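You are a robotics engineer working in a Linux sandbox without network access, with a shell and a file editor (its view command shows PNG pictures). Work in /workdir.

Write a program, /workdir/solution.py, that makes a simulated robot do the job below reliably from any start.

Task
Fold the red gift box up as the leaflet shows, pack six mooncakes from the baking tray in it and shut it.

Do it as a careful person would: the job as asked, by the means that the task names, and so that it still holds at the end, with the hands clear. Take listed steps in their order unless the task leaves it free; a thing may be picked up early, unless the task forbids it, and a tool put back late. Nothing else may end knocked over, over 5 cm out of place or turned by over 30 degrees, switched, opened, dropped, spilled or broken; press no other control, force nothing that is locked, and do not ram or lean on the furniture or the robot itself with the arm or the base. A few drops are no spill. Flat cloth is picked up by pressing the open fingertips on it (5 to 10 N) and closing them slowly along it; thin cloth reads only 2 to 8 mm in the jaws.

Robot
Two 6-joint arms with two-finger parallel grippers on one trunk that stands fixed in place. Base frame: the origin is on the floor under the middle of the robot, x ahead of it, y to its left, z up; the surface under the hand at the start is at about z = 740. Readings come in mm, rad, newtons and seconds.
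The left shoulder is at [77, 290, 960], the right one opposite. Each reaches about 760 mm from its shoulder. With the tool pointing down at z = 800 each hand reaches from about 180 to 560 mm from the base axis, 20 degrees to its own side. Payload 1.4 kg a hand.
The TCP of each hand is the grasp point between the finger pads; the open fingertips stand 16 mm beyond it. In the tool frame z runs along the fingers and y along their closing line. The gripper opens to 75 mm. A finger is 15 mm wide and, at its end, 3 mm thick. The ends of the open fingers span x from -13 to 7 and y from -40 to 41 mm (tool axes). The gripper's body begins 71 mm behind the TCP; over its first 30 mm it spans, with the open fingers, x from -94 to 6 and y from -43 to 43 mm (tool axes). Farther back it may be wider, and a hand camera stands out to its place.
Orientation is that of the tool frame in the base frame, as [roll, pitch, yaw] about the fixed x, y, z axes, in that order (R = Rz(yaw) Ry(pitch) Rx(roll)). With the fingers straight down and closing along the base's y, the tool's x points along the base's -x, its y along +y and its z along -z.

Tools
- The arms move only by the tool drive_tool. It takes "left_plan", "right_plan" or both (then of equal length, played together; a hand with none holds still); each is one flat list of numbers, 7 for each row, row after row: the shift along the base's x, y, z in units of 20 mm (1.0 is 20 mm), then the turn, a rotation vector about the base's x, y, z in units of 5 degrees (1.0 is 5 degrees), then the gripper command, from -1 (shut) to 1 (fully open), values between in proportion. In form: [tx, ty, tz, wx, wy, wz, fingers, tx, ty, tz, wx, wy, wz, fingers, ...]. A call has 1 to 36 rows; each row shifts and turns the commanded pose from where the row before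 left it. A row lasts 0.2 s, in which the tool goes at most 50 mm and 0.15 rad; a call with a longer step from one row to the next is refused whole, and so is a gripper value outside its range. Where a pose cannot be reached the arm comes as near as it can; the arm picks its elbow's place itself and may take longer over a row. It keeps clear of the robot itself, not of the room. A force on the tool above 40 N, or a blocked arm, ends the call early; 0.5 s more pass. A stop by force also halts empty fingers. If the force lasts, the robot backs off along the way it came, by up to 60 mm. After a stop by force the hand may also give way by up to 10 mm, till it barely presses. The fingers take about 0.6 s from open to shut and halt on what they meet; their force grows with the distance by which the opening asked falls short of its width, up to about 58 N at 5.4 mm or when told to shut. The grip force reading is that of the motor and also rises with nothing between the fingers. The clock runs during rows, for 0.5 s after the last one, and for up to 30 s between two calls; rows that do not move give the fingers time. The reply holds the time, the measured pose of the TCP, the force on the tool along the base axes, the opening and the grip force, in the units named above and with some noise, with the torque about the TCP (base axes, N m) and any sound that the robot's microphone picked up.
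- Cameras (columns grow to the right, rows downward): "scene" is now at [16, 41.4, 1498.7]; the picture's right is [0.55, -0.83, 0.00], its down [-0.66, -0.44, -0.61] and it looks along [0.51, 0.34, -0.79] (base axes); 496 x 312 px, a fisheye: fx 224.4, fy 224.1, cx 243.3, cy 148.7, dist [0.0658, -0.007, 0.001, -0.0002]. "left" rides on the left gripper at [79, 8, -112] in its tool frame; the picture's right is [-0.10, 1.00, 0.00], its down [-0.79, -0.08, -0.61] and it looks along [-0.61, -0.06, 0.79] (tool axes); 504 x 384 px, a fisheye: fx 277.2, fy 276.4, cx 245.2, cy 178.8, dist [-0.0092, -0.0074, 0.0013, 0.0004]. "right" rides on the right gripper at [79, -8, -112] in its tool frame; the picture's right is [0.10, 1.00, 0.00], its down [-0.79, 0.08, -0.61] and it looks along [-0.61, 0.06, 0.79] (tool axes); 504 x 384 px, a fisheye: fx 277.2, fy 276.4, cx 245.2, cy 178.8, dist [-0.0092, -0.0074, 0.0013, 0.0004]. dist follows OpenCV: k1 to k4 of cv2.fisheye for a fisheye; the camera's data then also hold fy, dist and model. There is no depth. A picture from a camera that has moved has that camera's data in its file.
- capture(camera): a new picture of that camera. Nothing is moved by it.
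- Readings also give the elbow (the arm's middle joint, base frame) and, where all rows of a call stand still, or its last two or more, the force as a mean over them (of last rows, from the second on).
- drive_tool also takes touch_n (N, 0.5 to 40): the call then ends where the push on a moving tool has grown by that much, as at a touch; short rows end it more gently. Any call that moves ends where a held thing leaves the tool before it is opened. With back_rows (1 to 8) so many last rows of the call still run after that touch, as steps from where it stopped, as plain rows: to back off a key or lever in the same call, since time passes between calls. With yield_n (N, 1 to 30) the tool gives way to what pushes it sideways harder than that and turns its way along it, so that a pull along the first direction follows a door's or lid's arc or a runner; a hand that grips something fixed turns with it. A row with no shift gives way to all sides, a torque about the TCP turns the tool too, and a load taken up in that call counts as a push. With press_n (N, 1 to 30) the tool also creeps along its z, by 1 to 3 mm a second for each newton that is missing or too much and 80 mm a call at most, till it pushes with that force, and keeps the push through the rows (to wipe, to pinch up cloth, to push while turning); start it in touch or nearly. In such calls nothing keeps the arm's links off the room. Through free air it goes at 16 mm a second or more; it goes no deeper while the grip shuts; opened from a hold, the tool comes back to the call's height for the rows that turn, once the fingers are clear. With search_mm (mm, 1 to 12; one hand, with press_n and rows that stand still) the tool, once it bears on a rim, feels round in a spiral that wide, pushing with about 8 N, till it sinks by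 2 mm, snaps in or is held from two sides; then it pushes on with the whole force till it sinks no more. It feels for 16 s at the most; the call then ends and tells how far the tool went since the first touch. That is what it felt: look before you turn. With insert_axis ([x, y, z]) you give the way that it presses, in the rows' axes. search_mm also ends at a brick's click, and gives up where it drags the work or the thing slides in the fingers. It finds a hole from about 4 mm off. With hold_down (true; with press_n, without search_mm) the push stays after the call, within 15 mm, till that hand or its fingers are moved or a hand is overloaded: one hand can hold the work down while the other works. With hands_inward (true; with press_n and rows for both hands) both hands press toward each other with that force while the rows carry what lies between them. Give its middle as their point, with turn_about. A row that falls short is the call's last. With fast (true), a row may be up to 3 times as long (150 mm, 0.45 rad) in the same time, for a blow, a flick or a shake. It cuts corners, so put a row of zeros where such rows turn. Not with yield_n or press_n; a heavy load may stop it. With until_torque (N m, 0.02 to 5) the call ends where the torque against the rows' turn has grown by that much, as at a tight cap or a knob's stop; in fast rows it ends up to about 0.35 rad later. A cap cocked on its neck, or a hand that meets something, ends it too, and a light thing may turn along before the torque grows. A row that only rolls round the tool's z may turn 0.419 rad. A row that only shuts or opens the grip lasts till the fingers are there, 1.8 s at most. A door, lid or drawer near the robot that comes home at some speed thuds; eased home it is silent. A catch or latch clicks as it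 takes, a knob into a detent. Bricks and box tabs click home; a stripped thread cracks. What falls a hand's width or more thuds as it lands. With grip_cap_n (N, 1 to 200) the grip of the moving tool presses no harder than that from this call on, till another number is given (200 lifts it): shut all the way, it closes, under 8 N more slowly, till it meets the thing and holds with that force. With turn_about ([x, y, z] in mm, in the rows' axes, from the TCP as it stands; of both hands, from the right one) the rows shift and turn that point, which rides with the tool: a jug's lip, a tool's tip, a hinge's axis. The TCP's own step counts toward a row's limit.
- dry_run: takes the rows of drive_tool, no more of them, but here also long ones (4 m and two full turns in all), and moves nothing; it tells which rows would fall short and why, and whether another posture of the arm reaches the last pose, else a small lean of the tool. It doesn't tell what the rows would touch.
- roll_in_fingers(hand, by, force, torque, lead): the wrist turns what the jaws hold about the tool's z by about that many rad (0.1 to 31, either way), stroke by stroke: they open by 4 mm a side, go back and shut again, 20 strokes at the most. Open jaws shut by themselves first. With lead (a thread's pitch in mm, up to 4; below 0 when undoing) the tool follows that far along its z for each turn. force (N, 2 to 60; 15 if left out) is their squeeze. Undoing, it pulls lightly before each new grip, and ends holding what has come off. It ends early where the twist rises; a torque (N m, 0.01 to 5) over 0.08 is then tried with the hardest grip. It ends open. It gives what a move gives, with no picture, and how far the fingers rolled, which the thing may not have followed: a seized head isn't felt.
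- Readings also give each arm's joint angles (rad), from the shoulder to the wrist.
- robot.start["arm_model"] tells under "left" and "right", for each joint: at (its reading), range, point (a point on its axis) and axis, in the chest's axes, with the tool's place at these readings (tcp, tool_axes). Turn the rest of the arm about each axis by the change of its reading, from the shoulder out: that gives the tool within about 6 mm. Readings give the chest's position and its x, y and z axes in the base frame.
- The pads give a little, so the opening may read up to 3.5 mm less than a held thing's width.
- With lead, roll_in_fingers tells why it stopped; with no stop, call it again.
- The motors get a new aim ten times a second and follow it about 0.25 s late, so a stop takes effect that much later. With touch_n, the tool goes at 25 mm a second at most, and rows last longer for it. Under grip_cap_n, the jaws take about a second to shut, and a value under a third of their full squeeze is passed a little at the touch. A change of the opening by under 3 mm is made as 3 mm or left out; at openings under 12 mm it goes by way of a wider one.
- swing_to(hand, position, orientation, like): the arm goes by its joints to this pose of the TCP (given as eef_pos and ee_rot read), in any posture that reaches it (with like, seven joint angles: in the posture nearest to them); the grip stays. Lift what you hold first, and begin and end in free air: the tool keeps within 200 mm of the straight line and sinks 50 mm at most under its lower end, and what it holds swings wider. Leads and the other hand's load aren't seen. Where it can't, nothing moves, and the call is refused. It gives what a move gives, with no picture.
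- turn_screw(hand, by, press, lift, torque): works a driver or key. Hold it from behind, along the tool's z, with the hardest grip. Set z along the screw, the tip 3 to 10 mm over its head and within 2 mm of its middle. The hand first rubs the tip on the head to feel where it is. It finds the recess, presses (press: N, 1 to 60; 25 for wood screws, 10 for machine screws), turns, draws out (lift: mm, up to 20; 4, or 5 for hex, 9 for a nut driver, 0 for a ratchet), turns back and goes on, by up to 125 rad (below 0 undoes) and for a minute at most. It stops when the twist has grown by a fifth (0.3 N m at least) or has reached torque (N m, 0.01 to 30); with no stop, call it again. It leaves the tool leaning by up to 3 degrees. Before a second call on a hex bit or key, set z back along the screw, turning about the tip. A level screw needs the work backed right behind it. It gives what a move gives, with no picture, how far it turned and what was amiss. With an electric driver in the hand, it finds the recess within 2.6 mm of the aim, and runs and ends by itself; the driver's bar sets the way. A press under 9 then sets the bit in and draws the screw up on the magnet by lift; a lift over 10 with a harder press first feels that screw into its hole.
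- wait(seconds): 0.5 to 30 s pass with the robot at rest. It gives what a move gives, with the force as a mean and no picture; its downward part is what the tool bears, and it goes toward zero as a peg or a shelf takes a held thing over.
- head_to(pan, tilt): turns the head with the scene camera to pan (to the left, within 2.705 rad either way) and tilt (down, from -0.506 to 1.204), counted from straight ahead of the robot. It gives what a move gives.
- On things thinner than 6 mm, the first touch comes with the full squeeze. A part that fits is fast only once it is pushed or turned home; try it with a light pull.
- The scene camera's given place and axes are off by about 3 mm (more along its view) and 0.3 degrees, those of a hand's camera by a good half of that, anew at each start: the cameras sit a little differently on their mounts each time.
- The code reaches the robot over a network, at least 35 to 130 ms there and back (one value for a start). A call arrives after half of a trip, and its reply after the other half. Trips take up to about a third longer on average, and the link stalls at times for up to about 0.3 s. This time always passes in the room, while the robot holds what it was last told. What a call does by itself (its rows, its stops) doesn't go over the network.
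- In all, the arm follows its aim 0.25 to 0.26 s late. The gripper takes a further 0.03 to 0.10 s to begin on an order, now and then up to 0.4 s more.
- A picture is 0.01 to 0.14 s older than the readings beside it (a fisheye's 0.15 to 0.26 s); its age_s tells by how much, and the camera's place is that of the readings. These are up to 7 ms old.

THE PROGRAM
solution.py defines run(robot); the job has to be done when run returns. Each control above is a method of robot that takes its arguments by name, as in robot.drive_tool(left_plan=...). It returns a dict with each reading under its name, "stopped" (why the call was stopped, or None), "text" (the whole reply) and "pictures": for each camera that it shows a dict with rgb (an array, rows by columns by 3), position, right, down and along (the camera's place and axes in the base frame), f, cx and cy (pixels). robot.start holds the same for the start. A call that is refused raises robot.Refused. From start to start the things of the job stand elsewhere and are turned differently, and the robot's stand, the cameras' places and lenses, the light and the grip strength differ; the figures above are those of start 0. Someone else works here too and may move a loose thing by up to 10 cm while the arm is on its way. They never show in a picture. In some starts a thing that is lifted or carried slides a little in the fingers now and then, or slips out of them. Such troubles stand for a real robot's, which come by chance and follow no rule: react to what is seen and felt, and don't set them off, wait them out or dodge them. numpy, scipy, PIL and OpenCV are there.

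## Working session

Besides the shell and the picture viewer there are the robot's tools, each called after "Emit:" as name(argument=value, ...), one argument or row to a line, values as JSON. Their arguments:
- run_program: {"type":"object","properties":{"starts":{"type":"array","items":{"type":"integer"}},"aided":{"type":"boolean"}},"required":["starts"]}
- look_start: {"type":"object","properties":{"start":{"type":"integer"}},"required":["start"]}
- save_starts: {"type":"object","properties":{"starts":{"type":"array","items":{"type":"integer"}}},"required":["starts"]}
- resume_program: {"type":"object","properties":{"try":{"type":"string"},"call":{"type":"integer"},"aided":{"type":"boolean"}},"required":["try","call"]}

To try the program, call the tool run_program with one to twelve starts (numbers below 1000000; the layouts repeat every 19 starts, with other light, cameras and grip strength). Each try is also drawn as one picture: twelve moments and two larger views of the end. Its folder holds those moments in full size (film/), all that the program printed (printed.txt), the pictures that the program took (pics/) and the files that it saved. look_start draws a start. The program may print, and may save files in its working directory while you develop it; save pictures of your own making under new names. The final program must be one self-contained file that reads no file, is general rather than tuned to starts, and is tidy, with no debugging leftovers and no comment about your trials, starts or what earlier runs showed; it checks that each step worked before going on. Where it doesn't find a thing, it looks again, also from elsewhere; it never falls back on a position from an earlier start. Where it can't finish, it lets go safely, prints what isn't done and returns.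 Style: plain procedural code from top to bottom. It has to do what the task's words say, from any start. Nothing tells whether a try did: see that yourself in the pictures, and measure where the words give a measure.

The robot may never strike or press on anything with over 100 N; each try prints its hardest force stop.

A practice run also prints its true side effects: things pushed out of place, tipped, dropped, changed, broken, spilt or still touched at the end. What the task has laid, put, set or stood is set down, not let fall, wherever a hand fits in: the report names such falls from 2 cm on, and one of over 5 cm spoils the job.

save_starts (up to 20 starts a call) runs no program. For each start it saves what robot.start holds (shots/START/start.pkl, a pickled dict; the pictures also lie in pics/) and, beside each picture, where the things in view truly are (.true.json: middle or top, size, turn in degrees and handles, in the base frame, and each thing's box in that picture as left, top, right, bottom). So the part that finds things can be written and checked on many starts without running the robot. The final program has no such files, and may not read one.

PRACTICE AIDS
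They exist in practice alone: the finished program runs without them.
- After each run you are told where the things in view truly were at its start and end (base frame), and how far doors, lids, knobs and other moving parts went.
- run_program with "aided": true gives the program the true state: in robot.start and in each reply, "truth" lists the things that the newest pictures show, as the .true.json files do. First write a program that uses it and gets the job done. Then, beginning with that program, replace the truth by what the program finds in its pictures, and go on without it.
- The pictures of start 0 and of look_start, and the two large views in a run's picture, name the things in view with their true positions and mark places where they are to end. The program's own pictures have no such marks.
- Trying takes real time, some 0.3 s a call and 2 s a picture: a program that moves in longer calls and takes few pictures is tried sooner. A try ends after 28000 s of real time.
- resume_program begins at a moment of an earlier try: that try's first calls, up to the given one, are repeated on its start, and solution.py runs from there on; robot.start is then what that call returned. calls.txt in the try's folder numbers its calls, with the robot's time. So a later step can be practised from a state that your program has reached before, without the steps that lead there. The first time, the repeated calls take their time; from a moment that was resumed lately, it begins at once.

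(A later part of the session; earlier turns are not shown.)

```bash
cd /workdir/src; cat p3_move.py p5_plan.py
```

```text
# ---------------------------------------------------------------- moving

LAG = np.array([0.22, 0.72, 0.55, 0.6, 0.58, 0.45])      # degrees that friction holds each joint back
GIVE = np.array([0.72, 0.72, 0.72, 5.7, 5.7, 5.7])      # degrees that each joint yields per N m


def step_to(tool, gap=None, push=(0, 0, 0), speed=110, angles=None, then=None):
    """A waypoint: true tool pose, opening, force to press with there (N), speed on the way (mm/s),
    the creases that have changed by then, and a function of the hand to call on arrival."""
    return SimpleNamespace(tool=tool, gap=gap, push=np.array(push, float), speed=speed, angles=angles or {}, then=then)


def joints_to_reach(hand, tool):
    """The joint readings at which the tool truly has this pose."""
    arm, hidden = S.arm[hand], S.mean[ARMS[hand]]
    q = joints_for(arm, tool)
    for _ in range(2):
        read = chain(arm, q)[0]
        q = joints_for(arm, nudged(tool, difference(read, true_tool(arm, q, read, S.sense[hand], hidden))))
    return q


def aim_for(hand, q, sense, push):
    """The pose to command so that the soft arm comes to rest at q, pressing with this force."""
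    arm = S.arm[hand]
    tool, points, axes = chain(arm, q)
    torque = np.cross(axes, carry(tool, TIP * Z) - points) @ push / 1000
    return within_range(arm, q + LAG * sense + (1 + FLEX) * GIVE * torque)


def within_range(arm, q):
    return chain(arm, np.clip(q, np.maximum(arm.range[:, 0] + 1.2, (-180, -180, 17, -180, -180, -180)), arm.range[:, 1] - 1.2))[0]


def rows_through(hand, waypoints, counts):
    """Commanded poses and openings, one for each row, along the waypoints."""
    last = S.goal[hand] or step_to(tool_pose(hand))
    q, sense, gap, rows = read_joints(hand), S.sense[hand].copy(), S.gap[hand], []
    for point, count in zip(waypoints, counts):
        step, gap_end = difference(point.tool, last.tool), gap if point.gap is None else point.gap
        for t in np.arange(1, count + 1) / count:
            before, q = q, joints_to_reach(hand, nudged(last.tool, t * step))
            if slack(S.arm[hand], q) < -6:
                raise Failed(f"the {hand} hand cannot reach {np.round(point.tool[:3, 3])} {q}")
            sense = np.clip(sense + (q - before) / 0.15, -1, 1)
            rows.append((aim_for(hand, q, sense, last.push + t * (point.push - last.push)), gap + t * (gap_end - gap)))
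        last, gap = point, gap_end
    return rows


def send(rows, **options):
    """Play rows of commanded poses and openings, given for one hand or both."""
    if all(sequence[-1][1] > 20 for sequence in rows.values()):
        options.setdefault("grip_cap_n", 200)
    steps = {}
    for hand, sequence in rows.items():
        poses = [S.aim[hand]] + [aim for aim, _ in sequence]
        steps[hand] = [difference(b, a) for a, b in zip(poses, poses[1:])]
    plans = {hand: [] for hand in rows}
    for i in range(len(next(iter(rows.values())))):
        pieces = int(max(max(np.linalg.norm(s[i][:3]) / 48, np.linalg.norm(s[i][3:]) / 8.3) for s in steps.values())) + 1
        for hand in rows:
            opening = np.clip(rows[hand][i][1] / 37.5 - 1, -1, 1)
            plans[hand] += [[*(steps[hand][i][:3] / 20 / pieces), *(steps[hand][i][3:] / 5 / pieces), opening]] * pieces
    for first in range(0, len(next(iter(plans.values()))), 36):
        reply = S.robot.drive_tool(**{h + "_plan": np.ravel(p[first:first + 36]).tolist() for h, p in plans.items()}, **options)
        take_reply(reply)
        if reply["stopped"] or "out of reach" in reply["text"]:
            for hand in HANDS if reply["stopped"] else rows:
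                S.aim[hand], S.goal[hand] = read_pose(hand), None
            trace("drive", reply, rows)
            return False
        if first + 36 < len(next(iter(plans.values()))): S.calls += 1
    for hand, sequence in rows.items():
        S.aim[hand], S.gap[hand] = sequence[-1]
    trace("drive", reply, rows)
    return True


def move(paths, **options):
    """Take one hand or both through their waypoints, in step with each other."""
    counts = []
    for i in range(len(next(iter(paths.values())))):
        need = 1
        for hand, path in paths.items():
            last = path[i - 1] if i else S.goal[hand] or step_to(tool_pose(hand))
            step = difference(path[i].tool, last.tool)
            gap = next((p.gap for p in path[:i][::-1] if p.gap is not None), S.gap[hand])
            squeeze = 0 if path[i].gap is None else abs(path[i].gap - gap)
            far = max(np.linalg.norm(step[:3]), 3.2 * np.linalg.norm(step[3:]), squeeze, 2 * np.linalg.norm(path[i].push - last.push))
            need = max(need, int(np.ceil(far / (0.2 * path[i].speed))))
        counts.append(need)
    rows = {hand: rows_through(hand, path, counts) for hand, path in paths.items()}
    for hand, path in paths.items():
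        S.goal[hand] = path[-1]
    return send(rows, **options)


def allowed(hand, path):
    """Ask the robot whether it would play a path, with the other arm where it is."""
    aims = [S.aim[hand]] + [aim for aim, _ in rows_through(hand, path, [1] * len(path))][:36]
    rows = [[*(difference(b, a) / (20, 20, 20, 5, 5, 5)), -1] for a, b in zip(aims, aims[1:])]
    text = S.robot.dry_run(**{hand + "_plan": np.ravel(rows).tolist()})["text"]
    S.calls += 1
    if "fall short" in text: log('DRY', text[:200])
    return "fall short" not in text


def go(hand, *waypoints, **options):
    return move({hand: list(waypoints)}, **options)


def settle(hand, tolerance=1.0, tries=4):
    """In free air: creep joint by joint until the tool is where it was sent."""
    arm, goal = S.arm[hand], S.goal[hand]
    for _ in range(tries):
        if np.linalg.norm(carry(tool_pose(hand), TIP * Z) - carry(goal.tool, TIP * Z)) < tolerance:
            return
        q = read_joints(hand)
        aimed = joints_for(arm, S.aim[hand])
        error = joints_to_reach(hand, goal.tool) - q
        lead = aimed - q
        against = np.maximum(0.7 * LAG - lead * np.sign(error), 0)
        ahead = aimed + np.where(np.abs(error) > 0.06, error + against * np.sign(error), 0)
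        send({hand: [(within_range(arm, ahead), S.gap[hand])] * 2})



def anchor(hand):
    """In free air: make the arm's aim known again after a call was cut short."""
    take_reply(S.robot.swing_to(hand=hand, position=list(S.now[hand + "_eef_pos"]), orientation=list(S.now[hand + "_ee_rot"]),
                                like=list(S.now[hand + "_joint angles"])))
    S.aim[hand], S.goal[hand] = read_pose(hand), None

# ---------------------------------------------------------------- planning

def hand_spheres():
    """The shut gripper as spheres in the tool frame: centre, radius, and the finger (1, -1, 0) each belongs to."""
    spheres = []
    for z, count in ((15, 2), (9, 2), (2, 3), (-5, 3), (-13, 3), (-23, 4), (-35, 4), (-50, 4)):
        r = np.interp(z, (-50, -13, 15), (11, 3.5, 1))
        for x in np.linspace(np.interp(z, (-50, -13, 15), (-62, -28, -6)) + r, 6 - r, count):
            spheres += [(x, s * r, z, r, s) for s in (1, -1)]
    spheres += [(x, y, -78, 17, 0) for x in (-79, -56, -32, -9) for y in (-28, 0, 28)]
    spheres += [(x, y, z, 5, 0) for x in (-90, 2) for y in (-39, 39) for z in (-67, -90)]
    spheres += [(-44, 0, -125, 38, 0), (81, 0, -117, 28, 0), (45, 0, -122, 14, 0), (15, 0, -127, 12, 0)]
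    spheres = np.array(spheres, float)
    return spheres[:, :3], spheres[:, 3], spheres[:, 4]


HAND_CENTRES, HAND_RADII, FINGER = hand_spheres()
RADII = np.r_[HAND_RADII, 38, 37, 35, 42, [47.0] * 12]
FINGER_ENDS = 34
ROOM_WANTED, ROOM_NEEDED = 14.0, 2.0


def block(place, size):
    """An obstacle: the inverse of its middle's pose, and half its size."""
    return inverse(place), np.array(size) / 2


BODY = [block(pose(place=(29, 0, 850)), (300, 900, 24)), block(pose(place=(0, 0, 1000)), (200, 160, 1400))]
PANEL_BLOCKS = [(pose(place=(*(p.outline.min(0) + p.outline.max(0)) / 2, CARD / 2)), (*np.ptp(p.outline, axis=0), CARD))
                for p in PANELS.values()]


def box_blocks(angles):
    """The panels as obstacles, with these creases changed from what is believed."""
    key = tuple(np.round(shape_with(angles), 1))
    if key not in S.blocks:
        S.blocks[key] = [block(place @ middle, size) for place, (middle, size) in zip(placed_panels(key[:6], key[6:]), PANEL_BLOCKS)]
    return S.blocks[key]


def arm_spheres(hand, tools, gaps):
    """For each tool pose, the centres of the spheres that make up gripper and arm; the upper arm's come last."""
    arm = S.arm[hand]
    q = np.radians(joints_for(arm, tools))[:, :, None]
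    local = HAND_CENTRES + np.multiply.outer(np.broadcast_to(gaps, len(tools)), FINGER / 2)[..., None] * Y
    gripper = local @ tools[:, :3, :3].transpose(0, 2, 1) + tools[:, None, :3, 3]
    out = np.cos(q[:, 0]) * X - arm.side * np.sin(q[:, 0]) * Y
    pitch = q[:, 1:4].sum(1)
    wrist = tools[:, :3, 3] - HAND * tools[:, :3, 2] - HAND_SIDE * tools[:, :3, 0]
    cuff = wrist - WRIST * (np.sin(pitch) * out + np.cos(pitch) * Z)
    shoulder = arm.base + SHOULDER * out
    elbow = shoulder + UPPER_ARM * (np.sin(q[:, 1]) * out + np.cos(q[:, 1]) * Z)
    crank = elbow + CRANK * (np.sin(q[:, 1] + q[:, 2]) * Z - np.cos(q[:, 1] + q[:, 2]) * out)
    outward = np.sin(pitch) * Z - np.cos(pitch) * out
    motor = [wrist + 69 * outward, 0.3 * wrist + 0.7 * cuff + 37 * outward]
    links = [motor, np.linspace(wrist, cuff, 3)[:2], np.linspace(cuff, crank, 6), np.linspace(elbow, shoulder, 6)]
    return np.concatenate([gripper, np.concatenate(links).transpose(1, 0, 2)], 1)


def distances(centres, blocks):
    """From each sphere of an arm to each obstacle."""
    places, halves = (np.array(a) for a in zip(*blocks))
    local = np.einsum("mij,...j->...mi", places[:, :3, :3], centres) + places[:, :3, 3]
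    return np.linalg.norm(np.maximum(np.abs(local) - halves, 0), axis=-1) - RADII[:, None]


def apart(first, second, radii=(RADII, RADII)):
    """The least distance between two sets of spheres."""
    square = (first ** 2).sum(-1)[..., None] + (second ** 2).sum(-1)[..., None, :] - 2 * first @ np.swapaxes(second, -1, -2)
    return (np.sqrt(np.maximum(square, 0)) - radii[0][:, None] - radii[1]).min()


def room_from_robot(centres):
    """How far an arm stays from the robot's body, and its gripper from its own upper arm."""
    count = len(HAND_RADII)
    return min(distances(centres, BODY)[:, :-3].min(), apart(centres[:, :count], centres[:, -6:], (HAND_RADII, RADII[-6:])))


def room_from_things(centres, angles, touched):
    """How far an arm stays from the table and all on it.  The fingers' ends are free to touch the named things."""
    names = ["table", *PANELS, *S.things]
    blocks = [block(pose(place=(0, 0, TABLE - 500)), (4000, 4000, 1000)), *box_blocks(angles), *S.things.values()]
    gaps = distances(centres, blocks)
    near = [name in touched for name in names]
    gaps[..., :FINGER_ENDS, near] = np.inf
    gaps[..., :np.count_nonzero(FINGER), near] += 8
    return gaps.min()


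def arm_now(hand):
    """An arm's spheres where it is, and where it is told to be."""
    return [arm_spheres(hand, tool[None], S.gap[hand]) for tool in (tool_pose(hand), S.aim[hand])]


def review(hand, path, touched):
    """Rate a path: its penalty for tight spots, and the arm's spheres along it, as they are and as they are aimed."""
    arm = S.arm[hand]
    q = joints_for(arm, np.array([p.tool for p in path]))
    spare = slack(arm, q).min()
    if spare < 5 or np.abs(np.diff(q, axis=0)).max() > 60:
        return None
    room, real = np.inf, []
    for last, point in zip(path[:1] + path, path):
        step = difference(point.tool, last.tool)
        shares = np.linspace(1, 0, int(np.linalg.norm(step * (1, 1, 1, 2, 2, 2)) / 16) + 1, endpoint=False)
        real.append(arm_spheres(hand, np.array([nudged(last.tool, t * step) for t in shares]), point.gap))
        room = min(room, room_from_things(real[-1], point.angles, touched))
        if room < ROOM_NEEDED:
            return None
    real = np.concatenate(real)
    aims = np.array([aim_for(hand, joints, 0, p.push) for joints, p in zip(q, path)])
    aimed = arm_spheres(hand, aims, [p.gap for p in path])
    spare = min(spare, slack(arm, joints_for(arm, aims)).min() + 3.5)
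    room = min(room, room_from_robot(real) - 5, room_from_robot(aimed) - 8)
    if spare < 5 or room < ROOM_NEEDED:
        return None
    return SimpleNamespace(penalty=1.5 * max(ROOM_WANTED - room, 0) + max(14 - spare, 0), spheres=(real, aimed), path=path)


def crowding(first, second):
    """The penalty for two arms coming close, each given as it is and as it is aimed."""
    room = min(apart(a, b) for a, b in zip(first, second))
    return np.inf if room < 8 else max(25 - room, 0)


def other(hand):
    return HANDS[1 - HANDS.index(hand)]


def choose(choices, touched, holds=None):
    """The best of the choices (cost, function that gives a path), for either hand.  With holds, choices of the same
    kind for the other hand, also the best hold that leaves room for it.  Returns cost, hand, stroke and hold."""
    S.blocks, best, held = {}, (np.inf, None, None, None), {}
    holds = holds and sorted(holds, key=lambda choice: choice[0])
    resting = {hand: [arm_spheres(hand, RESTS[hand][None], 75)] * 2 for hand in HANDS}
    for cost, stroke in sorted(choices, key=lambda choice: choice[0]):
        if cost >= best[0] - 4:
            break
        path = stroke()
        for hand in HANDS:
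            work = review(hand, path, touched)
            if work and not holds:
                best = min(best, (cost + work.penalty + crowding(work.spheres, resting[other(hand)]), hand, stroke, None), key=lambda b: b[0])
            for i, (hold_cost, hold) in enumerate(holds if work and holds else ()):
                total = cost + work.penalty + hold_cost
                if total >= best[0] - 2:
                    break
                if (hand, i) not in held:
                    held[hand, i] = review(other(hand), hold(), HELD)
                if held[hand, i] and total + held[hand, i].penalty < best[0]:
                    pressing = [spheres[-1:] for spheres in held[hand, i].spheres]
                    total += held[hand, i].penalty + crowding(work.spheres, pressing)
                    if total < best[0] and all(room_from_things(pressing[0], p.angles, HELD) > 4 for p in path):
                        best = (total, hand, stroke, hold)
    return best


def route(hand, tool, gap):
    """Waypoints through free air from where the hand is to a pose: straight by the joints, or by a detour."""
    arm, neighbour = S.arm[hand], arm_now(other(hand))
    start, end = joints_for(arm, tool_pose(hand)), joints_for(arm, tool)

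    def room(q):
        centres = arm_spheres(hand, np.array([chain(arm, joints)[0] for joints in q]), max(gap, S.gap[hand]))
        return min(room_from_things(centres, {}, ()), room_from_robot(centres), *(apart(centres, n) - 5 for n in neighbour))
    needed = min(25, room([start, end]) - 3)
    chance = np.random.default_rng(0)
    for spread in np.linspace(0, 40, 300):
        vias = np.linspace(start, end, 4) + spread * np.outer((0, 1, 1, 0), chance.normal(size=6) - 0.6 * np.eye(6)[1])
        q = np.vstack([np.linspace(a, b, int(np.abs((b - a) * (1, 1, 1, 0.5, 0.5, 0.4)).max() / 3) + 2)[1:] for a, b in zip(vias, vias[1:])])
        if slack(arm, q).min() > min(3, slack(arm, start) - 1) and room(q) > needed:
            return [step_to(chain(arm, joints)[0], gap, speed=220) for joints in q[::-1][::3][::-1]]
    raise Failed(f"the {hand} hand finds no free way")


def travel(hand, tool, gap):
    if not go(hand, *route(hand, tool, gap), step_to(tool, gap)):
        raise Failed(f"the {hand} hand was stopped on its way")


def follow(hand, path):
    """Run along a path and do what its waypoints ask for on arrival.  Tells whether all of it was done."""
    first = 0
    for i, point in enumerate(path):
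        if point.then or i == len(path) - 1:
            if not go(hand, *path[first:i + 1]) or (point.then and point.then(hand) is False):
                return False
            first = i + 1
    return True
```

```bash
cd /workdir/src; cat p6_strokes.py
```

```text
# ---------------------------------------------------------------- strokes

RESTS = {"left": pose(turn(Z, 25) @ DOWN, (280, 410, 1000)), "right": pose(turn(Z, -5) @ DOWN, (300, -320, 1000))}
SIDES = {"left": 1, "right": -1}
HELD = ("table", *PANELS)
STIFFNESS = 1.4      # N mm that it takes to fold 1 mm of crease
CREASE_LENGTHS = {"side": 147, "ear": 46, "front": 203, "top": 198, "inner": 198, "back": 203, "lid": 194, "flap": 184, "wing": 131}


def moment(crease):
    return STIFFNESS * CREASE_LENGTHS[crease.split()[-1]]


def pointing(along, closing):
    """The tool's orientation with its fingers along one direction, closing as nearly as can be along another."""
    z = unit(along)
    x = unit(np.cross(closing, z))
    return np.column_stack([x, np.cross(z, x), z])


def on_box(rot, point, place, gap, push=(0, 0, 0), **more):
    """A waypoint given in the box frame: this point of the tool is to be at that place."""
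    box = box_pose()
    return step_to(box @ pose(rot, place - rot @ point), gap, box[:3, :3] @ np.array(push, float), **more)


def backed_off(point, by, speed=140):
    """A waypoint in free air, shifted from another."""
    return step_to(shifted(point.tool, by), point.gap, speed=speed, angles=point.angles)


def lowest_corner(rot, y):
    """The point of a fingertip's edge, this far from the tool's middle, that is nearest to the table."""
    return np.array([-6 * np.clip(8 * rot[2, 0], -1, 1), y, TIP])


def with_children(crease):
    return [crease] + [name for child, p in PANELS.items() if p.parent == crease for name in with_children(child)]


def panel_at(panel, angles):
    return panel_poses({**bends(), **angles})[panel]


def lever(crease, angles, place):
    """How a place of the box moves as a crease bends, in mm for each rad."""
    frame = panel_at(crease, angles)
    return np.cross(frame[:3, :3] @ PANELS[crease].axis, place - carry(frame, PANELS[crease].pivot))


def hold_path(spot, rot, force, brace):
    """Press the box's floor onto the table with the shut fingers."""
    def at(z, push=(0, 0, 0), **more):
        return on_box(rot, lowest_corner(rot, 0), np.r_[spot, z], 0, push, **more)
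    return [at(100), at(12, speed=100), at(CARD, speed=30), at(CARD, -force * Z, speed=60), at(CARD, np.r_[brace, -force], speed=60)]


FLOOR_SPOTS = [(u, v) for u in (-42, 0, 42) for v in (-66, 0, 66)]


def holds(force, best, brace=(0, 0), spots=FLOOR_SPOTS):
    """Ways to hold the box down, near the best spot if there is room."""
    leans = [(0, 0)] + [(lean, way) for lean in (14, 28, 40) for way in range(0, 360, 45)]
    return [(np.hypot(u - best[0], v - best[1]) / 12 + (lean / 12) ** 2,
             partial(hold_path, (u, v), turn(turn(Z, way)[0], lean) @ turn(Z, spin) @ DOWN, force, brace))
            for u, v in spots for lean, way in leans for spin in range(0, 360, 45)]


def clamp_path(wall, spot, rot, force):
    """Pinch a standing wall, which sets it upright, and press the box onto the table by it."""
    place = carry(panel_at(wall, {wall: 90}), np.r_[spot, CARD / 2])

    def at(gap, back=0, push=(0, 0, 0), **more):
        return on_box(rot, (TIP + back) * Z, place, gap, push, **more)
    return [at(44, 85), at(44, speed=70, then=partial(squeeze, force=200, seconds=0)), at(0), at(0, 0, -force * Z, speed=60)]


def clamps(force):
    """Ways to hold the box by a side wall."""
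    return [((pitch / 18) ** 2, partial(clamp_path, name + " side", (u, s * 118), turn(Y, -pitch) @ pointing(-Z, flip * Y), force))
            for name, s in SIDES.items() for u in (-15, 15, 35) for pitch in range(-36, 37, 12) for flip in (1, -1)]


def lift_path(crease, panel, rim, inward, rot, squeeze, top):
    """Start a crease: the pad of one finger slides along the table against a panel's cut edge and takes it up by
    friction.  If the panel does not hang on the crease, the whole blank tilts up about it."""
    gap, down, hinge = 34, -6 * Z, PANELS[crease]
    sense = 1 if panel in with_children(crease) else -1
    pad = lowest_corner(rot, -np.sign(rot[:, 1] @ inward) * gap / 2)
    facing = rot[:, 1] * np.sign(rot[:, 1] @ inward)
    rim = carry(panel_at(panel, {}), np.r_[rim, 0]) * (1, 1, 0)
    pull = 1.4 * moment(crease) / np.linalg.norm(lever(crease, {}, rim))

    def at(place, push=(0, 0, 0), **more):
        return on_box(rot, pad, place, gap, push, **more)

    def raised(angle, share):
        bend = about(hinge.pivot, hinge.axis, sense * angle)
        changes = tipped(crease, angle) if sense < 0 else {crease: angle}
        rising = facing @ bend[:3, 2]
        press = np.clip(pull / rising, 2.5, squeeze)
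        push = press * facing + share * max(pull - press * rising, 0) * (bend[:3, 2] - rising * facing) / (1 - rising ** 2)
        return at(carry(bend, rim), push, speed=25 + 1.5 * angle, angles=changes)
    outside, rest = rim - 6 * inward, 0.5 * (top - 20)
    path = [at(outside + 70 * Z), at(outside + 9 * Z, speed=100), at(outside - Z, speed=25),
            at(outside, down, speed=40, then=partial(rests_on, level=0)),
            at(rim, down + 3 * inward, speed=25), at(rim, down + (squeeze + 1) * inward, speed=40)]
    path += [raised(angle, min(angle / 10, 1)) for angle in (0, 3, 8, 16, 26, 36, top)]
    path[-1].then = partial(keep_still, seconds=1)
    path += [raised(angle, 0) for angle in np.linspace(top, rest, 4)[1:]]
    loose = backed_off(path[-1], -14 * box_pose()[:3, :3] @ inward, 40)
    return path + [loose, backed_off(loose, 60 * Z)]


def lifts(crease, rims, squeeze, top):
    """Ways to start a crease, at any of these places: cost, panel, place on its rim, and the direction onto it."""
    return [(cost + (pitch / 14) ** 2,
             partial(lift_path, crease, panel, rim, inward, turn(np.cross(inward, Z), 9) @ turn(inward, pitch) @ pointing(-Z, flip * inward), squeeze, top))
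            for cost, panel, rim, inward in rims for pitch in range(-40, 41, 10) for flip in (1, -1)]


def tipped(crease, angle, raised=0):
    """What changes when the box tips up about a crease whose panel stays on the table."""
    hinge = PANELS[crease]
    middle = carry(box_pose() @ about(hinge.pivot, hinge.axis, -angle), np.zeros(3)) + raised * Z
    return {crease: angle, **dict(zip(("roll", "pitch", "x", "y", "z"), (*(-angle * hinge.axis[:2]), *middle)))}


def tilt_path(crease, wall, spot, rot, top):
    """Start a crease with the table's help: pinch a side wall hard and tip the box up about the crease."""
    hinge, place = PANELS[crease], carry(panel_at(wall, {wall: 90}), np.r_[spot, CARD / 2])

    def at(angle, gap, back=0, **more):
        bend, raised = about(hinge.pivot, hinge.axis, -angle), min(angle / 2, 9)
        changes = {**tipped(crease, angle, raised), wall: 90}
        return on_box(bend[:3, :3] @ rot, (TIP + back) * Z, carry(bend, place) + raised * Z, gap, angles=changes, **more)
    path = [at(0, 44, 90), at(0, 44, speed=70, then=partial(squeeze, force=200, seconds=0))]
    path += [at(angle, 0, speed=70) for angle in np.linspace(0, top, 6)[1:]]
    path[-1].then = partial(keep_still, seconds=3)
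    path += [at(angle, 0, speed=70) for angle in np.linspace(top, 0, 5)[1:]]
    path += [at(0, 44), at(0, 44, 75)]
    path[-1].angles = {crease: 0.55 * (top - 25)}
    return path


def contact(crease, panel, angles, rim, inward, rot, overlap, finger=0):
    """Where a fingertip must be to bear on a panel's outer face, reaching over a place of its rim, and the force that
    folds the crease from there.  A finger that stands steeper than the panel bears on the rim with its flank."""
    frame = panel_at(panel, angles)
    edge, normal, across, along = carry(frame, np.r_[rim, 0]), frame[:3, 2], frame[:3, :3] @ inward, rot[:, 2]
    way = along if along @ normal < 0 else across
    inside = np.linalg.norm(way - (way @ np.cross(normal, across)) * np.cross(normal, across))
    tip = edge + way * min(overlap / max(inside, 0.4), (edge[2] - 1.5) / max(-way[2], 0.01))
    press = unit(normal * max(along @ across, 0.05) + across * max(-along @ normal, 0))
    used = FINGER * finger >= abs(finger) if finger else FINGER != 0
    points, radii = (HAND_CENTRES[used] - TIP * Z) @ rot.T + tip - edge, HAND_RADII[used]
    depths = [(points @ d + radii) / max(press @ d, 0.01) for d in (normal, across)]
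    tip = tip - press * np.minimum(*depths).max()
    push = unit(press + 0.35 * normal)
    arm = lever(crease, angles, edge if along @ normal < 0 else tip) @ push
    return tip, push * min(moment(crease) / max(arm, 1), 9)


def sweep_path(crease, panel, rim, inward, upright, overlap, course, hold, rest, lean=0):
    """Fold a crease by pushing a panel with the shut fingers through a course of angles; then let it spring back.
    With a lean, the fingers keep pointing at the panel by that much as it swings round."""
    def at(angles, share=1, away=0, **more):
        rot = turn(unit(np.cross(panel_at(panel, angles)[:3, 2], Z)), lean) @ upright if lean else upright
        tip, push = contact(crease, panel, angles, rim, inward, rot, overlap)
        tip = tip - away * unit(push * (1, 1, 0.2))
        return on_box(rot, TIP * Z, np.r_[tip[:2], max(tip[2], 1 + 6 * abs(rot[2, 0]))], 0, share * push, angles=angles, **more)
    first = at(course[0], 0, 12, speed=40)
    path = [backed_off(first, 80 * Z), backed_off(first, 10 * Z), first, at(course[0], 0.5, speed=40)]
    path += [at(angles, speed=70) for angles in course[1:-1]] + [at(course[-1], speed=70, then=partial(keep_still, seconds=hold))]
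    back = [angles for angles in course[::-1] if angles[crease] > rest + 10][1:]
    path += [at(angles, 0, speed=90) for angles in back] + [at({**course[-1], crease: rest}, 0, 12, speed=90)]
    return path + [backed_off(path[-1], 70 * Z)]


def keep_still(hand, seconds):
    if seconds:
        take_reply(S.robot.wait(seconds=seconds)); S.calls += 1; S.last = S.now; log('wait', tstr())


def sweeps(crease, panel, rims, lean, overlap, course, hold, rest):
    """Ways to push a panel over: the fingers lean in across the rim, with their flat side first if they can."""
    choices = []
    for cost, rim, inward, toward in rims:
        for pitch in range(-36, 37, 12):
            for spin in (0, 25, -25, 50, -50):
                for flip in (1, -1):
                    rot = turn(np.cross(toward, Z), lean) @ turn(toward, pitch) @ turn(Z, spin) @ pointing(-Z, flip * toward)
                    if rot[:, 0] @ toward > -0.2:
                        choices.append((cost + (pitch / 14) ** 2 + (spin / 16) ** 2, partial(sweep_path, crease, panel, rim, inward, rot, overlap, course, hold, rest)))
    return choices


def course_of(crease, end, **fixed):
    start = bends()[crease]
    return [{**fixed, crease: angle} for angle in np.linspace(start, end, int(abs(end - start) / 16) + 2)]


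def roll_path(creases, panel, rim, inward, rot, course, grip, hold, rest):
    """Fold a panel right over.  The leading finger pushes it round; from half way on the other finger backs the
    panel that it hangs on, and in the end the two squeeze the fold."""
    base = PANELS[creases[0]].parent
    back = panel_at(base, course[-1])
    face, normal = carry(back, PANELS[creases[0]].pivot * (1, 1, 0)), back[:3, 2]
    finger = np.sign(rot[:, 1] @ normal)

    def at(angles, share=1, away=0, **more):
        fold = sum(angles.get(c, 0) for c in creases)
        crease = creases[-1] if angles.get(creases[-1], 0) > 0 else creases[0] if fold > 0 else course_crease
        overlap = np.interp(angles[course_crease], (25, 70), (26, 12))
        tip, push = contact(crease, panel, angles, rim, inward, rot, overlap, finger)
        tip = tip - away * unit(push)
        gap = np.interp(fold, (15, 75), (14, 62)) if fold < 91 else min((tip - face) @ normal + np.interp(fold, (90, 125), (22, 0)), 62)
        push = push - (fold > 91) * (push @ normal) * normal
        return on_box(rot, np.array([0, finger * gap / 2, TIP]), tip, gap, share * push, angles=angles, **more)
    course_crease = base if base in course[0] else "back"
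    first = at(course[0], 0, 14, speed=60)
    path = [backed_off(first, -60 * first.tool[:3, 2]), first] + [at(angles, speed=60) for angles in course[:-1]]
    last = at(course[-1], 0, speed=40, then=partial(squeeze, force=grip, seconds=hold))
    freed = step_to(shifted(last.tool, 14 * finger * last.tool[:3, 1]), last.gap + 44, angles=rest, speed=70)
    return path + [last, freed, backed_off(freed, -75 * freed.tool[:3, 2])]


def squeeze(hand, force, seconds):
    """Shut the fingers with this force where the hand is."""
    send({hand: [(S.aim[hand], 0)] * 7}, grip_cap_n=force)
    keep_still(hand, seconds)


def twist_path(v, rot, leaning, top, rest):
    """Start the flap's fold: one finger hooks the lid upright, both pinch the flap and turn it while the lid leans back."""
    finger = np.sign(rot[0, 1])

    def hooking(angles, share=1, away=0):
        tip, push = contact("back", "flap", angles, (311, v), -X, rot, 22, finger)
        return on_box(rot, np.array([0, finger * 25, TIP]), tip + away * X, 50, share * push, speed=70, angles=angles)
    upright = {"back": 88, "flap": 0}
    grasp = inverse(panel_at("flap", upright))[:3, :3] @ rot

    def pinching(angles, gap, back=0, **more):
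        frame = panel_at("flap", angles)
        return on_box(frame[:3, :3] @ grasp, (TIP + back) * Z, carry(frame, (283, v, CARD / 2)), gap, angles=angles, **more)
    course = course_of("back", 88)
    first = hooking(course[0], 0, 18)
    path = [backed_off(first, 55 * Z), first] + [hooking(angles) for angles in course]
    path.append(pinching(upright, 12, speed=50, then=partial(squeeze, force=15, seconds=0)))
    path += [pinching({"back": 88 + t * (leaning - 88), "flap": t * top}, 0, speed=90) for t in np.linspace(0.15, 1, 7)]
    path[-1].then = partial(keep_still, seconds=4)
    eased = {"back": bends()["back"], "flap": rest}
    return path + [pinching(eased, 0, speed=90), pinching(eased, 44), pinching(eased, 44, 70)]


def shift_path(wall, spot, rot, target):
    """Slide the box to another pose (x, y, yaw), pinching a standing wall at this spot; rot is the tool's in the wall's frame."""
    grasp = panel_at(wall, {}) @ pose(rot, np.r_[spot, CARD / 2] - TIP * rot[:, 2])

    def at(share, gap, back=0, **more):
        changes = {name: S.mean[SHAPE.index(name)] * (1 - share) + share * value for name, value in zip(("x", "y", "yaw"), target)}
        return step_to(box_pose(shape_with(changes)[BOX]) @ grasp @ pose(place=-back * Z), gap, angles=changes, **more)
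    path = [at(0, 44, 90), at(0, 44, speed=70, then=partial(squeeze, force=15, seconds=0))]
    return path + [at(share, 0, speed=60) for share in (0.25, 0.5, 0.75, 1)] + [at(1, 44), at(1, 44, 80)]
```

```bash
cd /workdir/src; cat p7_steps.py dev.py xc.py x9.py
```

```text
# ---------------------------------------------------------------- the steps of the job

def go_to_rest(hand):
    travel(hand, RESTS[hand], 75)


def carry_out(choices, touched, hold_choices=None):
    """Plan a stroke, hold the box with the other hand if it takes that, make the stroke and take both hands away."""
    cost, hand, stroke, hold = choose(choices, ("table", *touched), hold_choices)
    log('PLAN', show((cost, hand, stroke, hold)))
    if hand is None:
        raise Failed("no pose of the hands fits")
    if hold:
        travel(other(hand), hold()[0].tool, hold()[0].gap)
        look(other(hand))
        holding = hold()
        follow(other(hand), holding)
        box_may_have_moved(3); cheat()
    travel(hand, stroke()[0].tool, stroke()[0].gap)
    look(hand)
    path = stroke()
    allowed(hand, path)
    done = follow(hand, path)
    if not done:
        raise Failed("stopped")
    if hold:
        go(other(hand), *[step_to(p.tool, p.gap, speed=80) for p in holding[-2::-1]])
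    for name, value in path[-1].angles.items():
        if name in CREASES or name in ('x', 'y', 'yaw') and not hold:
            expect(name, value, 8)
    box_may_have_moved(3)
    cheat()
    look(hand)
    for each in (hand, other(hand))[:1 + bool(hold)]:
        go_to_rest(each)
    look("scene")
    cheat()


def side_lift_job(name):
    s, far = SIDES[name], other(name) + " side"
    rims = [(abs(u) / 20, far, (u, -s * 151.2), s * Y) for u in (0, -45, 45)]
    return lifts(name + " side", rims, 7 if bends()[far] < 3 else 3, 45), list(PANELS), holds(18, (0, 126 * s), (0, -2 * s), [(u, 126 * s) for u in (0, -35, 35)])


def side_sweep_job(name):
    s, crease = SIDES[name], name + " side"
    rims = [(abs(u) / 20, (u, s * 151.2), -s * Y, -s * Y) for u in (0, -45, 45)]
    return sweeps(crease, crease, rims, 30, 14, course_of(crease, 146), 10, 85), with_children(crease), holds(20, (0, -66 * s), (0, 2 * s))


def ear_job(name, end, top, wait=0):
    s, e, crease = SIDES[name], -1 if end == "front" else 1, f"{name} {end} ear"
    choices = [((pitch / 14) ** 2 + ((roll - 8) / 8) ** 2 + (spin / 25) ** 2 + (18 - lean) / 3,
                partial(sweep_path, crease, crease, (e * 123, s * 143), -s * Y, turn(Y, pitch) @ turn(X, -s * roll) @ turn(Z, spin) @ pointing(-Z, e * Y),
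                        31, course_of(crease, top), wait, 0.55 * (top - 12), lean))
               for pitch in range(-36, 25, 12) for roll in (0, 8, 18) for spin in range(-50, 51, 25) for lean in (18, 9)]
    return choices, [crease, end], holds(14, (0, -66 * s))


def tilt_job(crease, top):
    e = 1 if crease == "back" else -1
    choices = [((pitch / 18) ** 2 + (30 - e * u) / 8,
                partial(tilt_path, crease, name + " side", (u, s * 116), turn(Y, -pitch) @ pointing(-Z, flip * Y), top))
               for name, s in SIDES.items() for u in (e * 30, 0) for pitch in range(-50, 51, 10) for flip in (1, -1)]
    return choices, ["left side", "right side", "floor"], None


def front_roll_job():
    course = course_of("front", 90) + [{"front": 90, "top": min(b, 90), "inner": max(b - 90, 0)} for b in range(15, 166, 15)]
    choices = [(abs(v) / 30 + (pitch / 14) ** 2 + (lean / 6) ** 2,
                partial(roll_path, ("top", "inner"), "inner", (-179, v), X, turn(Y, -lean) @ turn(X, pitch) @ pointing(-Z, flip * X), course, 30, 0, {"front": 90, "top": 90, "inner": 90}))
               for v in (0, -28, 28) for pitch in range(-36, 37, 12) for lean in (0, 8, -8) for flip in (1, -1)]
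    return choices, [*with_children("front"), "left front ear", "right front ear", "floor"], clamps(12)


def back_sweep_job():
    rims = [(0, (u, s * 138.6), -s * Y, -s * Y) for s in (1, -1) for u in (190, 220)]
    choices = [c for rim in rims for c in sweeps("back", ("left" if rim[1][1] > 0 else "right") + " wing", [rim], 50, 20, course_of("back", 90), 5, 50)]
    return choices, with_children("back"), holds(18, (0, 0))


def wing_job(name, s):
    crease = name + " wing"
    course = course_of("back", 90) + [{"back": 90, crease: a} for a in range(15, 166, 15)]
    choices = [(((pitch - 25) / 15) ** 2 + (lean / 7) ** 2,
                partial(roll_path, (crease,), crease, (180, s * 138.6), -s * Y, turn(Z, lean) @ pointing(turn(X, s * pitch) @ (-s * Y), flip * X), course, 12, 10, {"back": 55, crease: 95}))
               for pitch in range(0, 61, 10) for lean in (0, 8, -8, 16, -16) for flip in (1, -1)]
    return choices, with_children("back"), holds(18, (-42, -66 * s))


def flap_twist_job():
    choices = [(abs(v) / 40 + (pitch / 15) ** 2 + abs(leaning - 60) / 10,
                partial(twist_path, v, turn(X, pitch) @ pointing(-Z, flip * X), leaning, 105, 58))
               for v in (0, -55, 55) for pitch in range(-45, 46, 15) for flip in (1, -1) for leaning in (45, 60, 75)]
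    return choices, with_children("back"), holds(15, (-42, 0))


def flap_roll_job():
    start = bends()["flap"]
    course = course_of("back", 90, flap=start) + [{"back": 90, "flap": a} for a in np.linspace(start, 165, 8)[1:]]
    choices = [(abs(v) / 40 + (pitch / 15) ** 2 + (lean / 7) ** 2,
                partial(roll_path, ("flap",), "flap", (311, v), -X, turn(Y, lean) @ turn(X, pitch) @ pointing(-Z, flip * X), course, 12, 10, {"back": 55, "flap": 100}))
               for v in (0, -45, 45) for pitch in range(-45, 46, 15) for lean in (0, -8, -16) for flip in (1, -1)]
    return choices, with_children("back"), holds(15, (-42, 0))


def shift_job(target):
    locked = bends()["inner"] > 80
    walls = [("front", (-98, v), X) for v in (0, -60, 60)] if locked else [(n + " side", (u, s * 122), -s * Y) for n, s in (("left", 1), ("right", -1)) for u in (0, -40, 40) if bends()[n + " side"] > 50]
    choices = [((pitch / 18) ** 2, partial(shift_path, wall, spot, turn(Z, pitch) @ pointing(inward, flip * Z), target))
               for wall, spot, inward in walls for pitch in range(-45, 46, 15) for flip in (1, -1)]
    return choices, ['left side', 'right side'] if not locked else with_children('front'), None

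# ---------------------------------------------------------------- development only
import pickle, os
np.set_printoptions(precision=1, suppress=True, linewidth=220)
LOG = open('log.txt', 'w')
TRUE_NAMES = {'front wall': 'front', 'wall top': 'top', 'inner wall': 'inner', 'back wall': 'back', 'lid': 'lid', 'left lid wing': 'left wing', 'right lid wing': 'right wing'}
def log(*a):
    print(*a, file=LOG, flush=True)
def truth(reply=None):
    out = {}
    for t in (reply or S.last).get('truth', []):
        n = t['name']
        if n == 'red gift box': out['box'] = (*t['centre'], t['yaw'] + 90, t['tilt'])
        elif n.startswith('red gift box ') and 'now' in t:
            n = n[13:]; n = TRUE_NAMES.get(n, n)
            out[n if n in CREASES else 'flap'] = t['now']
    return out
def short(n): return ''.join(w[0] for w in n.split()) if ' ' in n else n
def tstr():
    t = truth()
    return ' '.join(f"{short(k)}={np.round(v).astype(int)}" for k, v in t.items() if k == 'box' or abs(v - (S.seen.get(k, 0))) >= 1.5 or (S.goal['left'] and k in S.goal['left'].angles) or (S.goal['right'] and k in S.goal['right'].angles))
S.calls = 0; S.shots = 0; S.seen = {}
def trace(kind, a, b):
    if kind == 'drive':
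        S.calls += 1; S.last = a; B = inverse(box_pose())
        for h in b:
            tip = carry(B @ tool_pose(h), TIP * Z); g = S.goal[h]
            e = tip - carry(B @ g.tool, TIP * Z) if g else 0
            log(f"#{S.calls} t={a['time']:.0f} {h[0]} tip", tip, 'e', e, [round(v) for k, v in g.angles.items() if k in CREASES] if g else '', 'F', B[:3, :3] @ a[h + '_contact_force'], 'gap', a[h + '_finger_gap'], a[h + '_grip_force'], a['stopped'] or '', '|', tstr(), [l for l in a['text'].split('\n') if 'sound' in l or 'heard' in l or 'short' in l or 'click' in l] or '')
    elif kind == 'picture':
        S.calls += 1; S.last = a
    elif kind == 'fit':
        fit, view = a, b; S.shots += 1
        im = cv2.resize(view.rgb[:, :, ::-1], None, fx=2, fy=2, interpolation=cv2.INTER_CUBIC)
        cs, _ = cv2.findContours(view.hidden.astype(np.uint8), cv2.RETR_LIST, cv2.CHAIN_APPROX_NONE)
        cv2.drawContours(im, [c * 2 for c in cs], -1, (200, 100, 0), 1)
        if fit is not None:
            for p, ok in zip(fit.pixels, fit.agree): cv2.circle(im, tuple(np.round(2 * p + .5).astype(int)), 1, (0, 255, 0) if ok else (0, 255, 255), -1)
            log(f"#{S.calls} look {view.name} n={len(fit.agree)} ok={fit.agree.mean():.2f} chi={fit.surprise:.0f} box", (S.mean[BOX] + fit.y[6:12])[[0, 1, 5]], ' '.join(f'{short(k)}={v:.0f}' for k, v in zip(CREASES, S.mean[BENDS] + fit.y[12:]) if abs(v - S.seen.get(k, 0)) > 3), '|', tstr())
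        cv2.putText(im, f'#{S.calls}', (5, 25), 0, .8, (0, 255, 255), 2)
        cv2.imwrite(f'v{S.calls:03d}_{view.name}.jpg', im)
def save_state(name):
    pickle.dump({k: v for k, v in vars(S).items() if k != 'robot'}, open(f'state_{name}.pkl', 'wb')); log('STATE', name, 'after call', S.calls)
def load_state(robot, path):
    vars(S).update(pickle.load(open(path, 'rb'))); S.robot = robot; S.seen = bends()

def show(best):
    c,h,st,ho=best
    if h is None: return 'NONE'
    d=lambda r: f"z{np.round(r[:,2],1)}x{np.round(r[:,0],1)}"
    rot=[a for a in st.args if isinstance(a,np.ndarray) and a.shape==(3,3)][0]
    rim=[a for a in st.args if isinstance(a,tuple) and len(a)==2 and not isinstance(a[0],str)]
    return f"{c:4.0f} {st.func.__name__[:-5]} {h[0]} {rim[0] if rim else ''} {d(rot)}" + (f" hold {ho.args[:1+(ho.func is clamp_path)]} {d(ho.args[1+(ho.func is clamp_path)])}" if ho else '')
def cheat():
    t = truth(); S.seen.update(t)
    for k, v in t.items():
        if k != 'box' and abs(bends()[k] - v) > 3: log('  cheat', k, round(bends()[k]), v); expect(k, v, 2)
def things_from_truth(reply):
    n = 0
    for t in reply.get('truth', []):
        if t['name'] in ('baking tray', 'mooncake'):
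            n += 1; S.things[t['name'] + str(n)] = block(pose(turn(Z, t['yaw']), t['centre']), t['size'])
def hand_rot(hand, place, lean, spin=0, roll=0):
    d = np.asarray(place)[:2] - S.arm[hand].points[0][:2]
    return turn(Z, np.degrees(np.arctan2(d[1], d[0]))) @ turn(Y, -lean) @ turn(X, roll) @ turn(Z, spin) @ DOWN
def calibrate(robot):
    begin(robot); things_from_truth(robot.start)
    move({h: [step_to(RESTS[h], 75, speed=200)] for h in HANDS})
    take_reply(robot.head_to(pan=0.35, tilt=1.1)); S.calls += 1
    view = take_picture('scene'); log('search', search_box(view), S.mean[BOX])
    fit = fit_box(view); trace('fit', fit, view); accept(fit)
    for hand, views in [('left', [(0, 0, 130, 5, 0, 0), (-30, 20, 80, 15, 45, 10), (0, 0, 60, 15, -35, -15)]), ('right', [(-30, -60, 130, 25, 0, 0), (-30, -50, 80, 35, -50, 10), (-30, -50, 60, 30, 30, -15)])]:
        for u, v, z, lean, spin, roll in views:
            p = carry(box_pose(), (u, v, z))
            travel(hand, pose(hand_rot(hand, p, lean, spin, roll), p), 75)
            look(hand)
        go_to_rest(hand)
    look('scene')
def peek(cam='scene'):
    S.last = S.robot.capture(camera=cam); S.calls += 1; log('peek', tstr())
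def do(name, job):
    log('=====', name)
    carry_out(*job); save_state(name)
def guarded(f):
    def run(robot):
        import traceback
        try: f(robot)
        except Exception: log(traceback.format_exc()[-900:]); peek()
    return run
_follow = follow
def follow(hand, path):
    if not getattr(S, 'stepwise', 0) or len(path) <= 5: return _follow(hand, path)
    return all(_follow(hand, [p]) for p in path)
def spring(hand):
    """force from the joints' deflection, box frame, with friction taken off in the sense last moved"""
    arm, q = S.arm[hand], read_joints(hand)
    tool, points, axes = chain(arm, q)
    J = np.cross(axes, carry(tool, TIP * Z) - points) / 1000
    d = joints_for(arm, S.aim[hand]) - q
    f = np.linalg.lstsq(J * GIVE[:, None] / LAG[:, None], (d - LAG * S.sense[hand]) / LAG, rcond=None)[0]
    return box_pose()[:3, :3].T @ f
STEPS = [('ll', lambda: side_lift_job('left')), ('rl', lambda: side_lift_job('right')), ('ls', lambda: side_sweep_job('left')), ('rs', lambda: side_sweep_job('right')),
         ('lfe', lambda: ear_job('left', 'front', 158, 3)), ('sh1', lambda: shift_job((408, 140, 20))), ('lbe', lambda: ear_job('left', 'back', 158, 2)), ('rfe', lambda: ear_job('right', 'front', 158, 3)), ('rbe', lambda: ear_job('right', 'back', 158, 2)),
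         ('fl', lambda: tilt_job('front', 68)), ('fr', front_roll_job),
         ('shift', lambda: shift_job((330, 130, 10))), ('bl', lambda: tilt_job('back', 42)), ('bs', back_sweep_job), ('ft', flap_twist_job), ('fq', flap_roll_job),
         ('wl', lambda: wing_job('left', 1)), ('wr', lambda: wing_job('right', -1))]
def steps(robot, state, first, last, watch=()):
    load_state(robot, '/workdir/runs/' + state + '.pkl'); S.watch = watch
    names = [n for n, _ in STEPS]
    for name, job in STEPS[names.index(first):names.index(last) + 1]:
        S.stepwise = name in getattr(S, 'watch', ())
        do(name, job())
        t = truth()
        if name in ('ll', 'rl', 'fl', 'bl') and t.get({'ll': 'left side', 'rl': 'right side', 'fl': 'front', 'bl': 'back'}[name], 9) < 4: raise Failed('lift')
@guarded
def run(robot):
    steps(robot, '035_start2/state_cal', 'll', 'fr', ['fr'])
```

```bash
cd /workdir/runs; ls 050_start2 050_start2/film 039_start2 | head -80; cat 039_start2/log.txt | sed 's/ gap \([0-9.]*\) \([0-9.]*\)/ g\1,\2/; s/box=\[\([^]]*\)\]/\1/; s/  */ /g' | cut -c1-200 | head -40
```

```text
039_start2:
calls.txt
film
film.png
log.txt
pics
printed.txt
solution.py
state_ll.pkl
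state_ls.pkl
state_rl.pkl
state_rs.pkl
v020_left.jpg
v023_right.jpg
v029_right.jpg
v032_scene.jpg
v034_right.jpg
v037_left.jpg
v043_left.jpg
v046_scene.jpg
v048_right.jpg
v051_left.jpg
v056_left.jpg
v059_scene.jpg
v061_left.jpg
v064_right.jpg
v069_right.jpg
v072_scene.jpg
v074_right.jpg
v077_left.jpg

050_start2:
calls.txt
film
film.png
log.txt
pics
printed.txt
solution.py
state_ll.pkl
v020_left.jpg
v023_right.jpg
v030_right.jpg
v033_scene.jpg

050_start2/film:
00_37s.png
01_37s.png
02_43s.png
03_43s.png
04_49s.png
05_55s.png
06_62s.png
07_68s.png
08_70s.png
09_70s.png
10_70s.png
11_70s.png
===== ll
PLAN 7 lift r (-45, -151.2) z[ 0.5 0.1 -0.9]x[-0.9 0.1 -0.5] hold (0, 126) z[ 0. 0. -1.]x[-1. 0. 0.]
#19 t=39 l tip [ -2.2 127.5 99.9] e [-2.2 1.5 -0.1] F [ 0.6 0.5 -0. ] g0.0,45.9 | 438 181 741 18 0 
#20 look left n=101 ok=1.00 chi=3 box [434.4 187.2 18. ] cam [-0.9 0.9 0.6 -0.3 0.1 0.1] | 438 181 741 18 0
#21 t=43 l tip [ -0.3 125.8 2.5] e [-0.3 -0.2 -0.5] F [ 0.7 2.1 20.4] g0.0,46.2 | 438 181 741 18 0 
#22 t=46 r tip [ -38.9 -140.6 78. ] e [0.9 0.2 2.4] F [-4.4 -3.1 0.9] g34.4,0.0 | 438 181 741 18 0 
#23 look right n=150 ok=1.00 chi=1 box [434.4 186.9 18. ] cam [-0.8 -1. 0. 0.1 0.1 0.1] | 438 181 741 18 0
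#24 t=49 r tip [ -41.4 -141.8 5.5] e [-1.6 -0.9 -0.1] F [2.2 0.4 7.1] g34.2,0.0 | 438 181 741 18 0 
#25 t=55 r tip [-48.2 -40. 178.1] e [-8.4 21.9 -6.6] F [-6.9 -4.2 -2.1] g34.4,0.0 | 438 180 743 18 1 ls=1 lw=1 
wait 438 180 743 18 1 ls=1 lw=1
#27 t=61 r tip [ -42. -140.3 116.2] e [-2.3 2.9 -4.1] F [-3.4 -1.3 -0.8] g34.4,0.2 | 438 180 743 18 1 ls=1 
#28 t=64 l tip [ 0.2 125.7 98.1] e [ 0.2 -0.3 -1.9] F [-0.7 -0.1 -1.4] g0.0,45.9 | 438 180 742 18 0 ls=7 
 cheat left side 12 7.3
#29 look right n=163 ok=0.99 chi=1 box [435.5 184.8 17.8] cam [-0.3 0.2 0.4 0. -0.1 0. ] ls=7 | 438 180 742 18 0 ls=7
#30 t=68 r tip [-284.3 -437.7 243.7] e [-1. 1.6 -0.3] F [2.1 0.2 1. ] g75.0,0.2 | 438 180 742 18 0 ls=7 lw=1 
#31 t=70 l tip [-78.9 262.2 244.1] e [0.4 0.3 0.1] F [-0.2 -1.2 -1.6] g74.8,0.0 | 438 180 742 18 0 ls=7 
#32 look scene n=281 ok=1.00 chi=1 box [434.2 185.3 17.8] cam [-0.2 -0.1 0.3 -0. 0. -0. ] ls=7 | 438 180 742 18 0 ls=7
STATE ll after call 32
===== rl
PLAN 5 lift l (0, 151.2) z[ 0. -0.2 -1. ]x[-1. 0. 0.] hold (0, -126) z[ 0.2 0.2 -1. ]x[ 0.7 -0.7 -0. ]
#33 t=77 r tip [ 0.5 -126.9 103.4] e [ 0.5 -0.9 3.4] F [-7.1 -3. -0.7] g0.0,45.8 | 438 180 742 18 0 
#34 look right n=164 ok=0.98 chi=1 box [434. 185.1 17.8] cam [-0.3 -1. 0. -0.1 0.2 -0.1] ls=7 | 438 180 742 18 0
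#35 t=81 r tip [ -3.5 -124.2 4.2] e [-3.5 1.8 1.2] F [ 0.7 -1.9 21.6] g0.0,45.9 | 438 180 742 18 0 
#36 t=83 l tip [ 0.1 141.6 72.1] e [ 0.1 1.4 -0.6] F [0.2 0.3 1.1] g33.8,0.1 | 438 180 741 18 0 ls=7 
#37 look left n=103 ok=0.98 chi=2 box [433.5 185.2 17.8] cam [-0.1 0.1 0.4 -0.2 -0.1 0.1] ls=6 | 438 180 741 18 0 ls=7
#38 t=86 l tip [ 0.2 141.5 2.5] e [ 0.2 1.2 -0.2] F [ 3.5 -0.5 7.1] g33.6,0.0 | 438 180 741 18 0 ls=7 
#39 t=92 l tip [ -0.8 58.9 178.4] e [-0.8 -2.4 -3.3] F [-4. 2.8 -1.9] g34.0,1.1 | 445 156 809 18 41 rs=41 ls=20 front=2 back=12 
wait 445 156 809 18 41 rs=41 ls=20 front=2 back=12
#41 t=98 l tip [ -1.2 142.2 116. ] e [-1.2 -0.4 -1.4] F [-1.5 -0.1 -2. ] g33.8,0.2 | 438 180 754 17 7 rs=7 ls=12 front=2 back=1 
#42 t=101 r tip [ -1.6 -126.5 93.8] e [-1.6 -0.5 -6.2] F [ 0.8 0.4 -1.2] g0.0,45.6 | 438 180 742 18 0 rs=14 ls=12 front=1 
 cheat left side 6 11.8
#43 look left n=140 ok=0.98 chi=1 box [431.7 185.9 17.9] cam [ 0.2 -0. -0.6 0. 0.1 0. ] ls=12 rs=13 | 438 180 742 18 0 rs=14 ls=12 front=1
#44 t=103 l tip [-75.3 260.6 243.7] e [ 0.2 0.7 -0.3] F [ 0.2 -1.3 -1.4] g74.5,0.1 | 438 180 742 18 0 rs=14 front=1 
#45 t=110 r tip [-281.6 -439.9 244.8] e [-0.8 1. 0.8] F [ 2.5 -0.4 1.1] g75.0,0.0 | 438 180 742 18 0 ls=12 front=1 
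#46 look scene n=278 ok=0.99 chi=3 box [433.2 185.3 17.8] cam [-0.2 -0.1 -0. -0. -0. 0. ] ls=11 rs=13 | 438 180 742 18 0 ls=12 front=1
STATE rl after call 46
===== ls
PLAN 1 sweep l (0, 151.2) z[ 0. -0.5 -0.9]x[-1. 0. 0.] hold (0, -66) z[ 0.2 0.2 -1. ]x[ 0.7 -0.7 -0. ]
#47 t=116 r tip [ 0.1 -65.9 105.8] e [0.1 0.1 5.8] F [-1.6 -0.4 0.9] g0.0,46.9 | 438 180 742 18 0 rs=14 front=1 ls=12 
#48 look right n=150 ok=1.00 chi=1 box [433.4 185.4 17.9] cam [-0.5 0.4 -0.3 0.1 -0. -0. ] ls=11 rs=14 | 438 180 742 18 0 rs=14 front=1 ls=12
```

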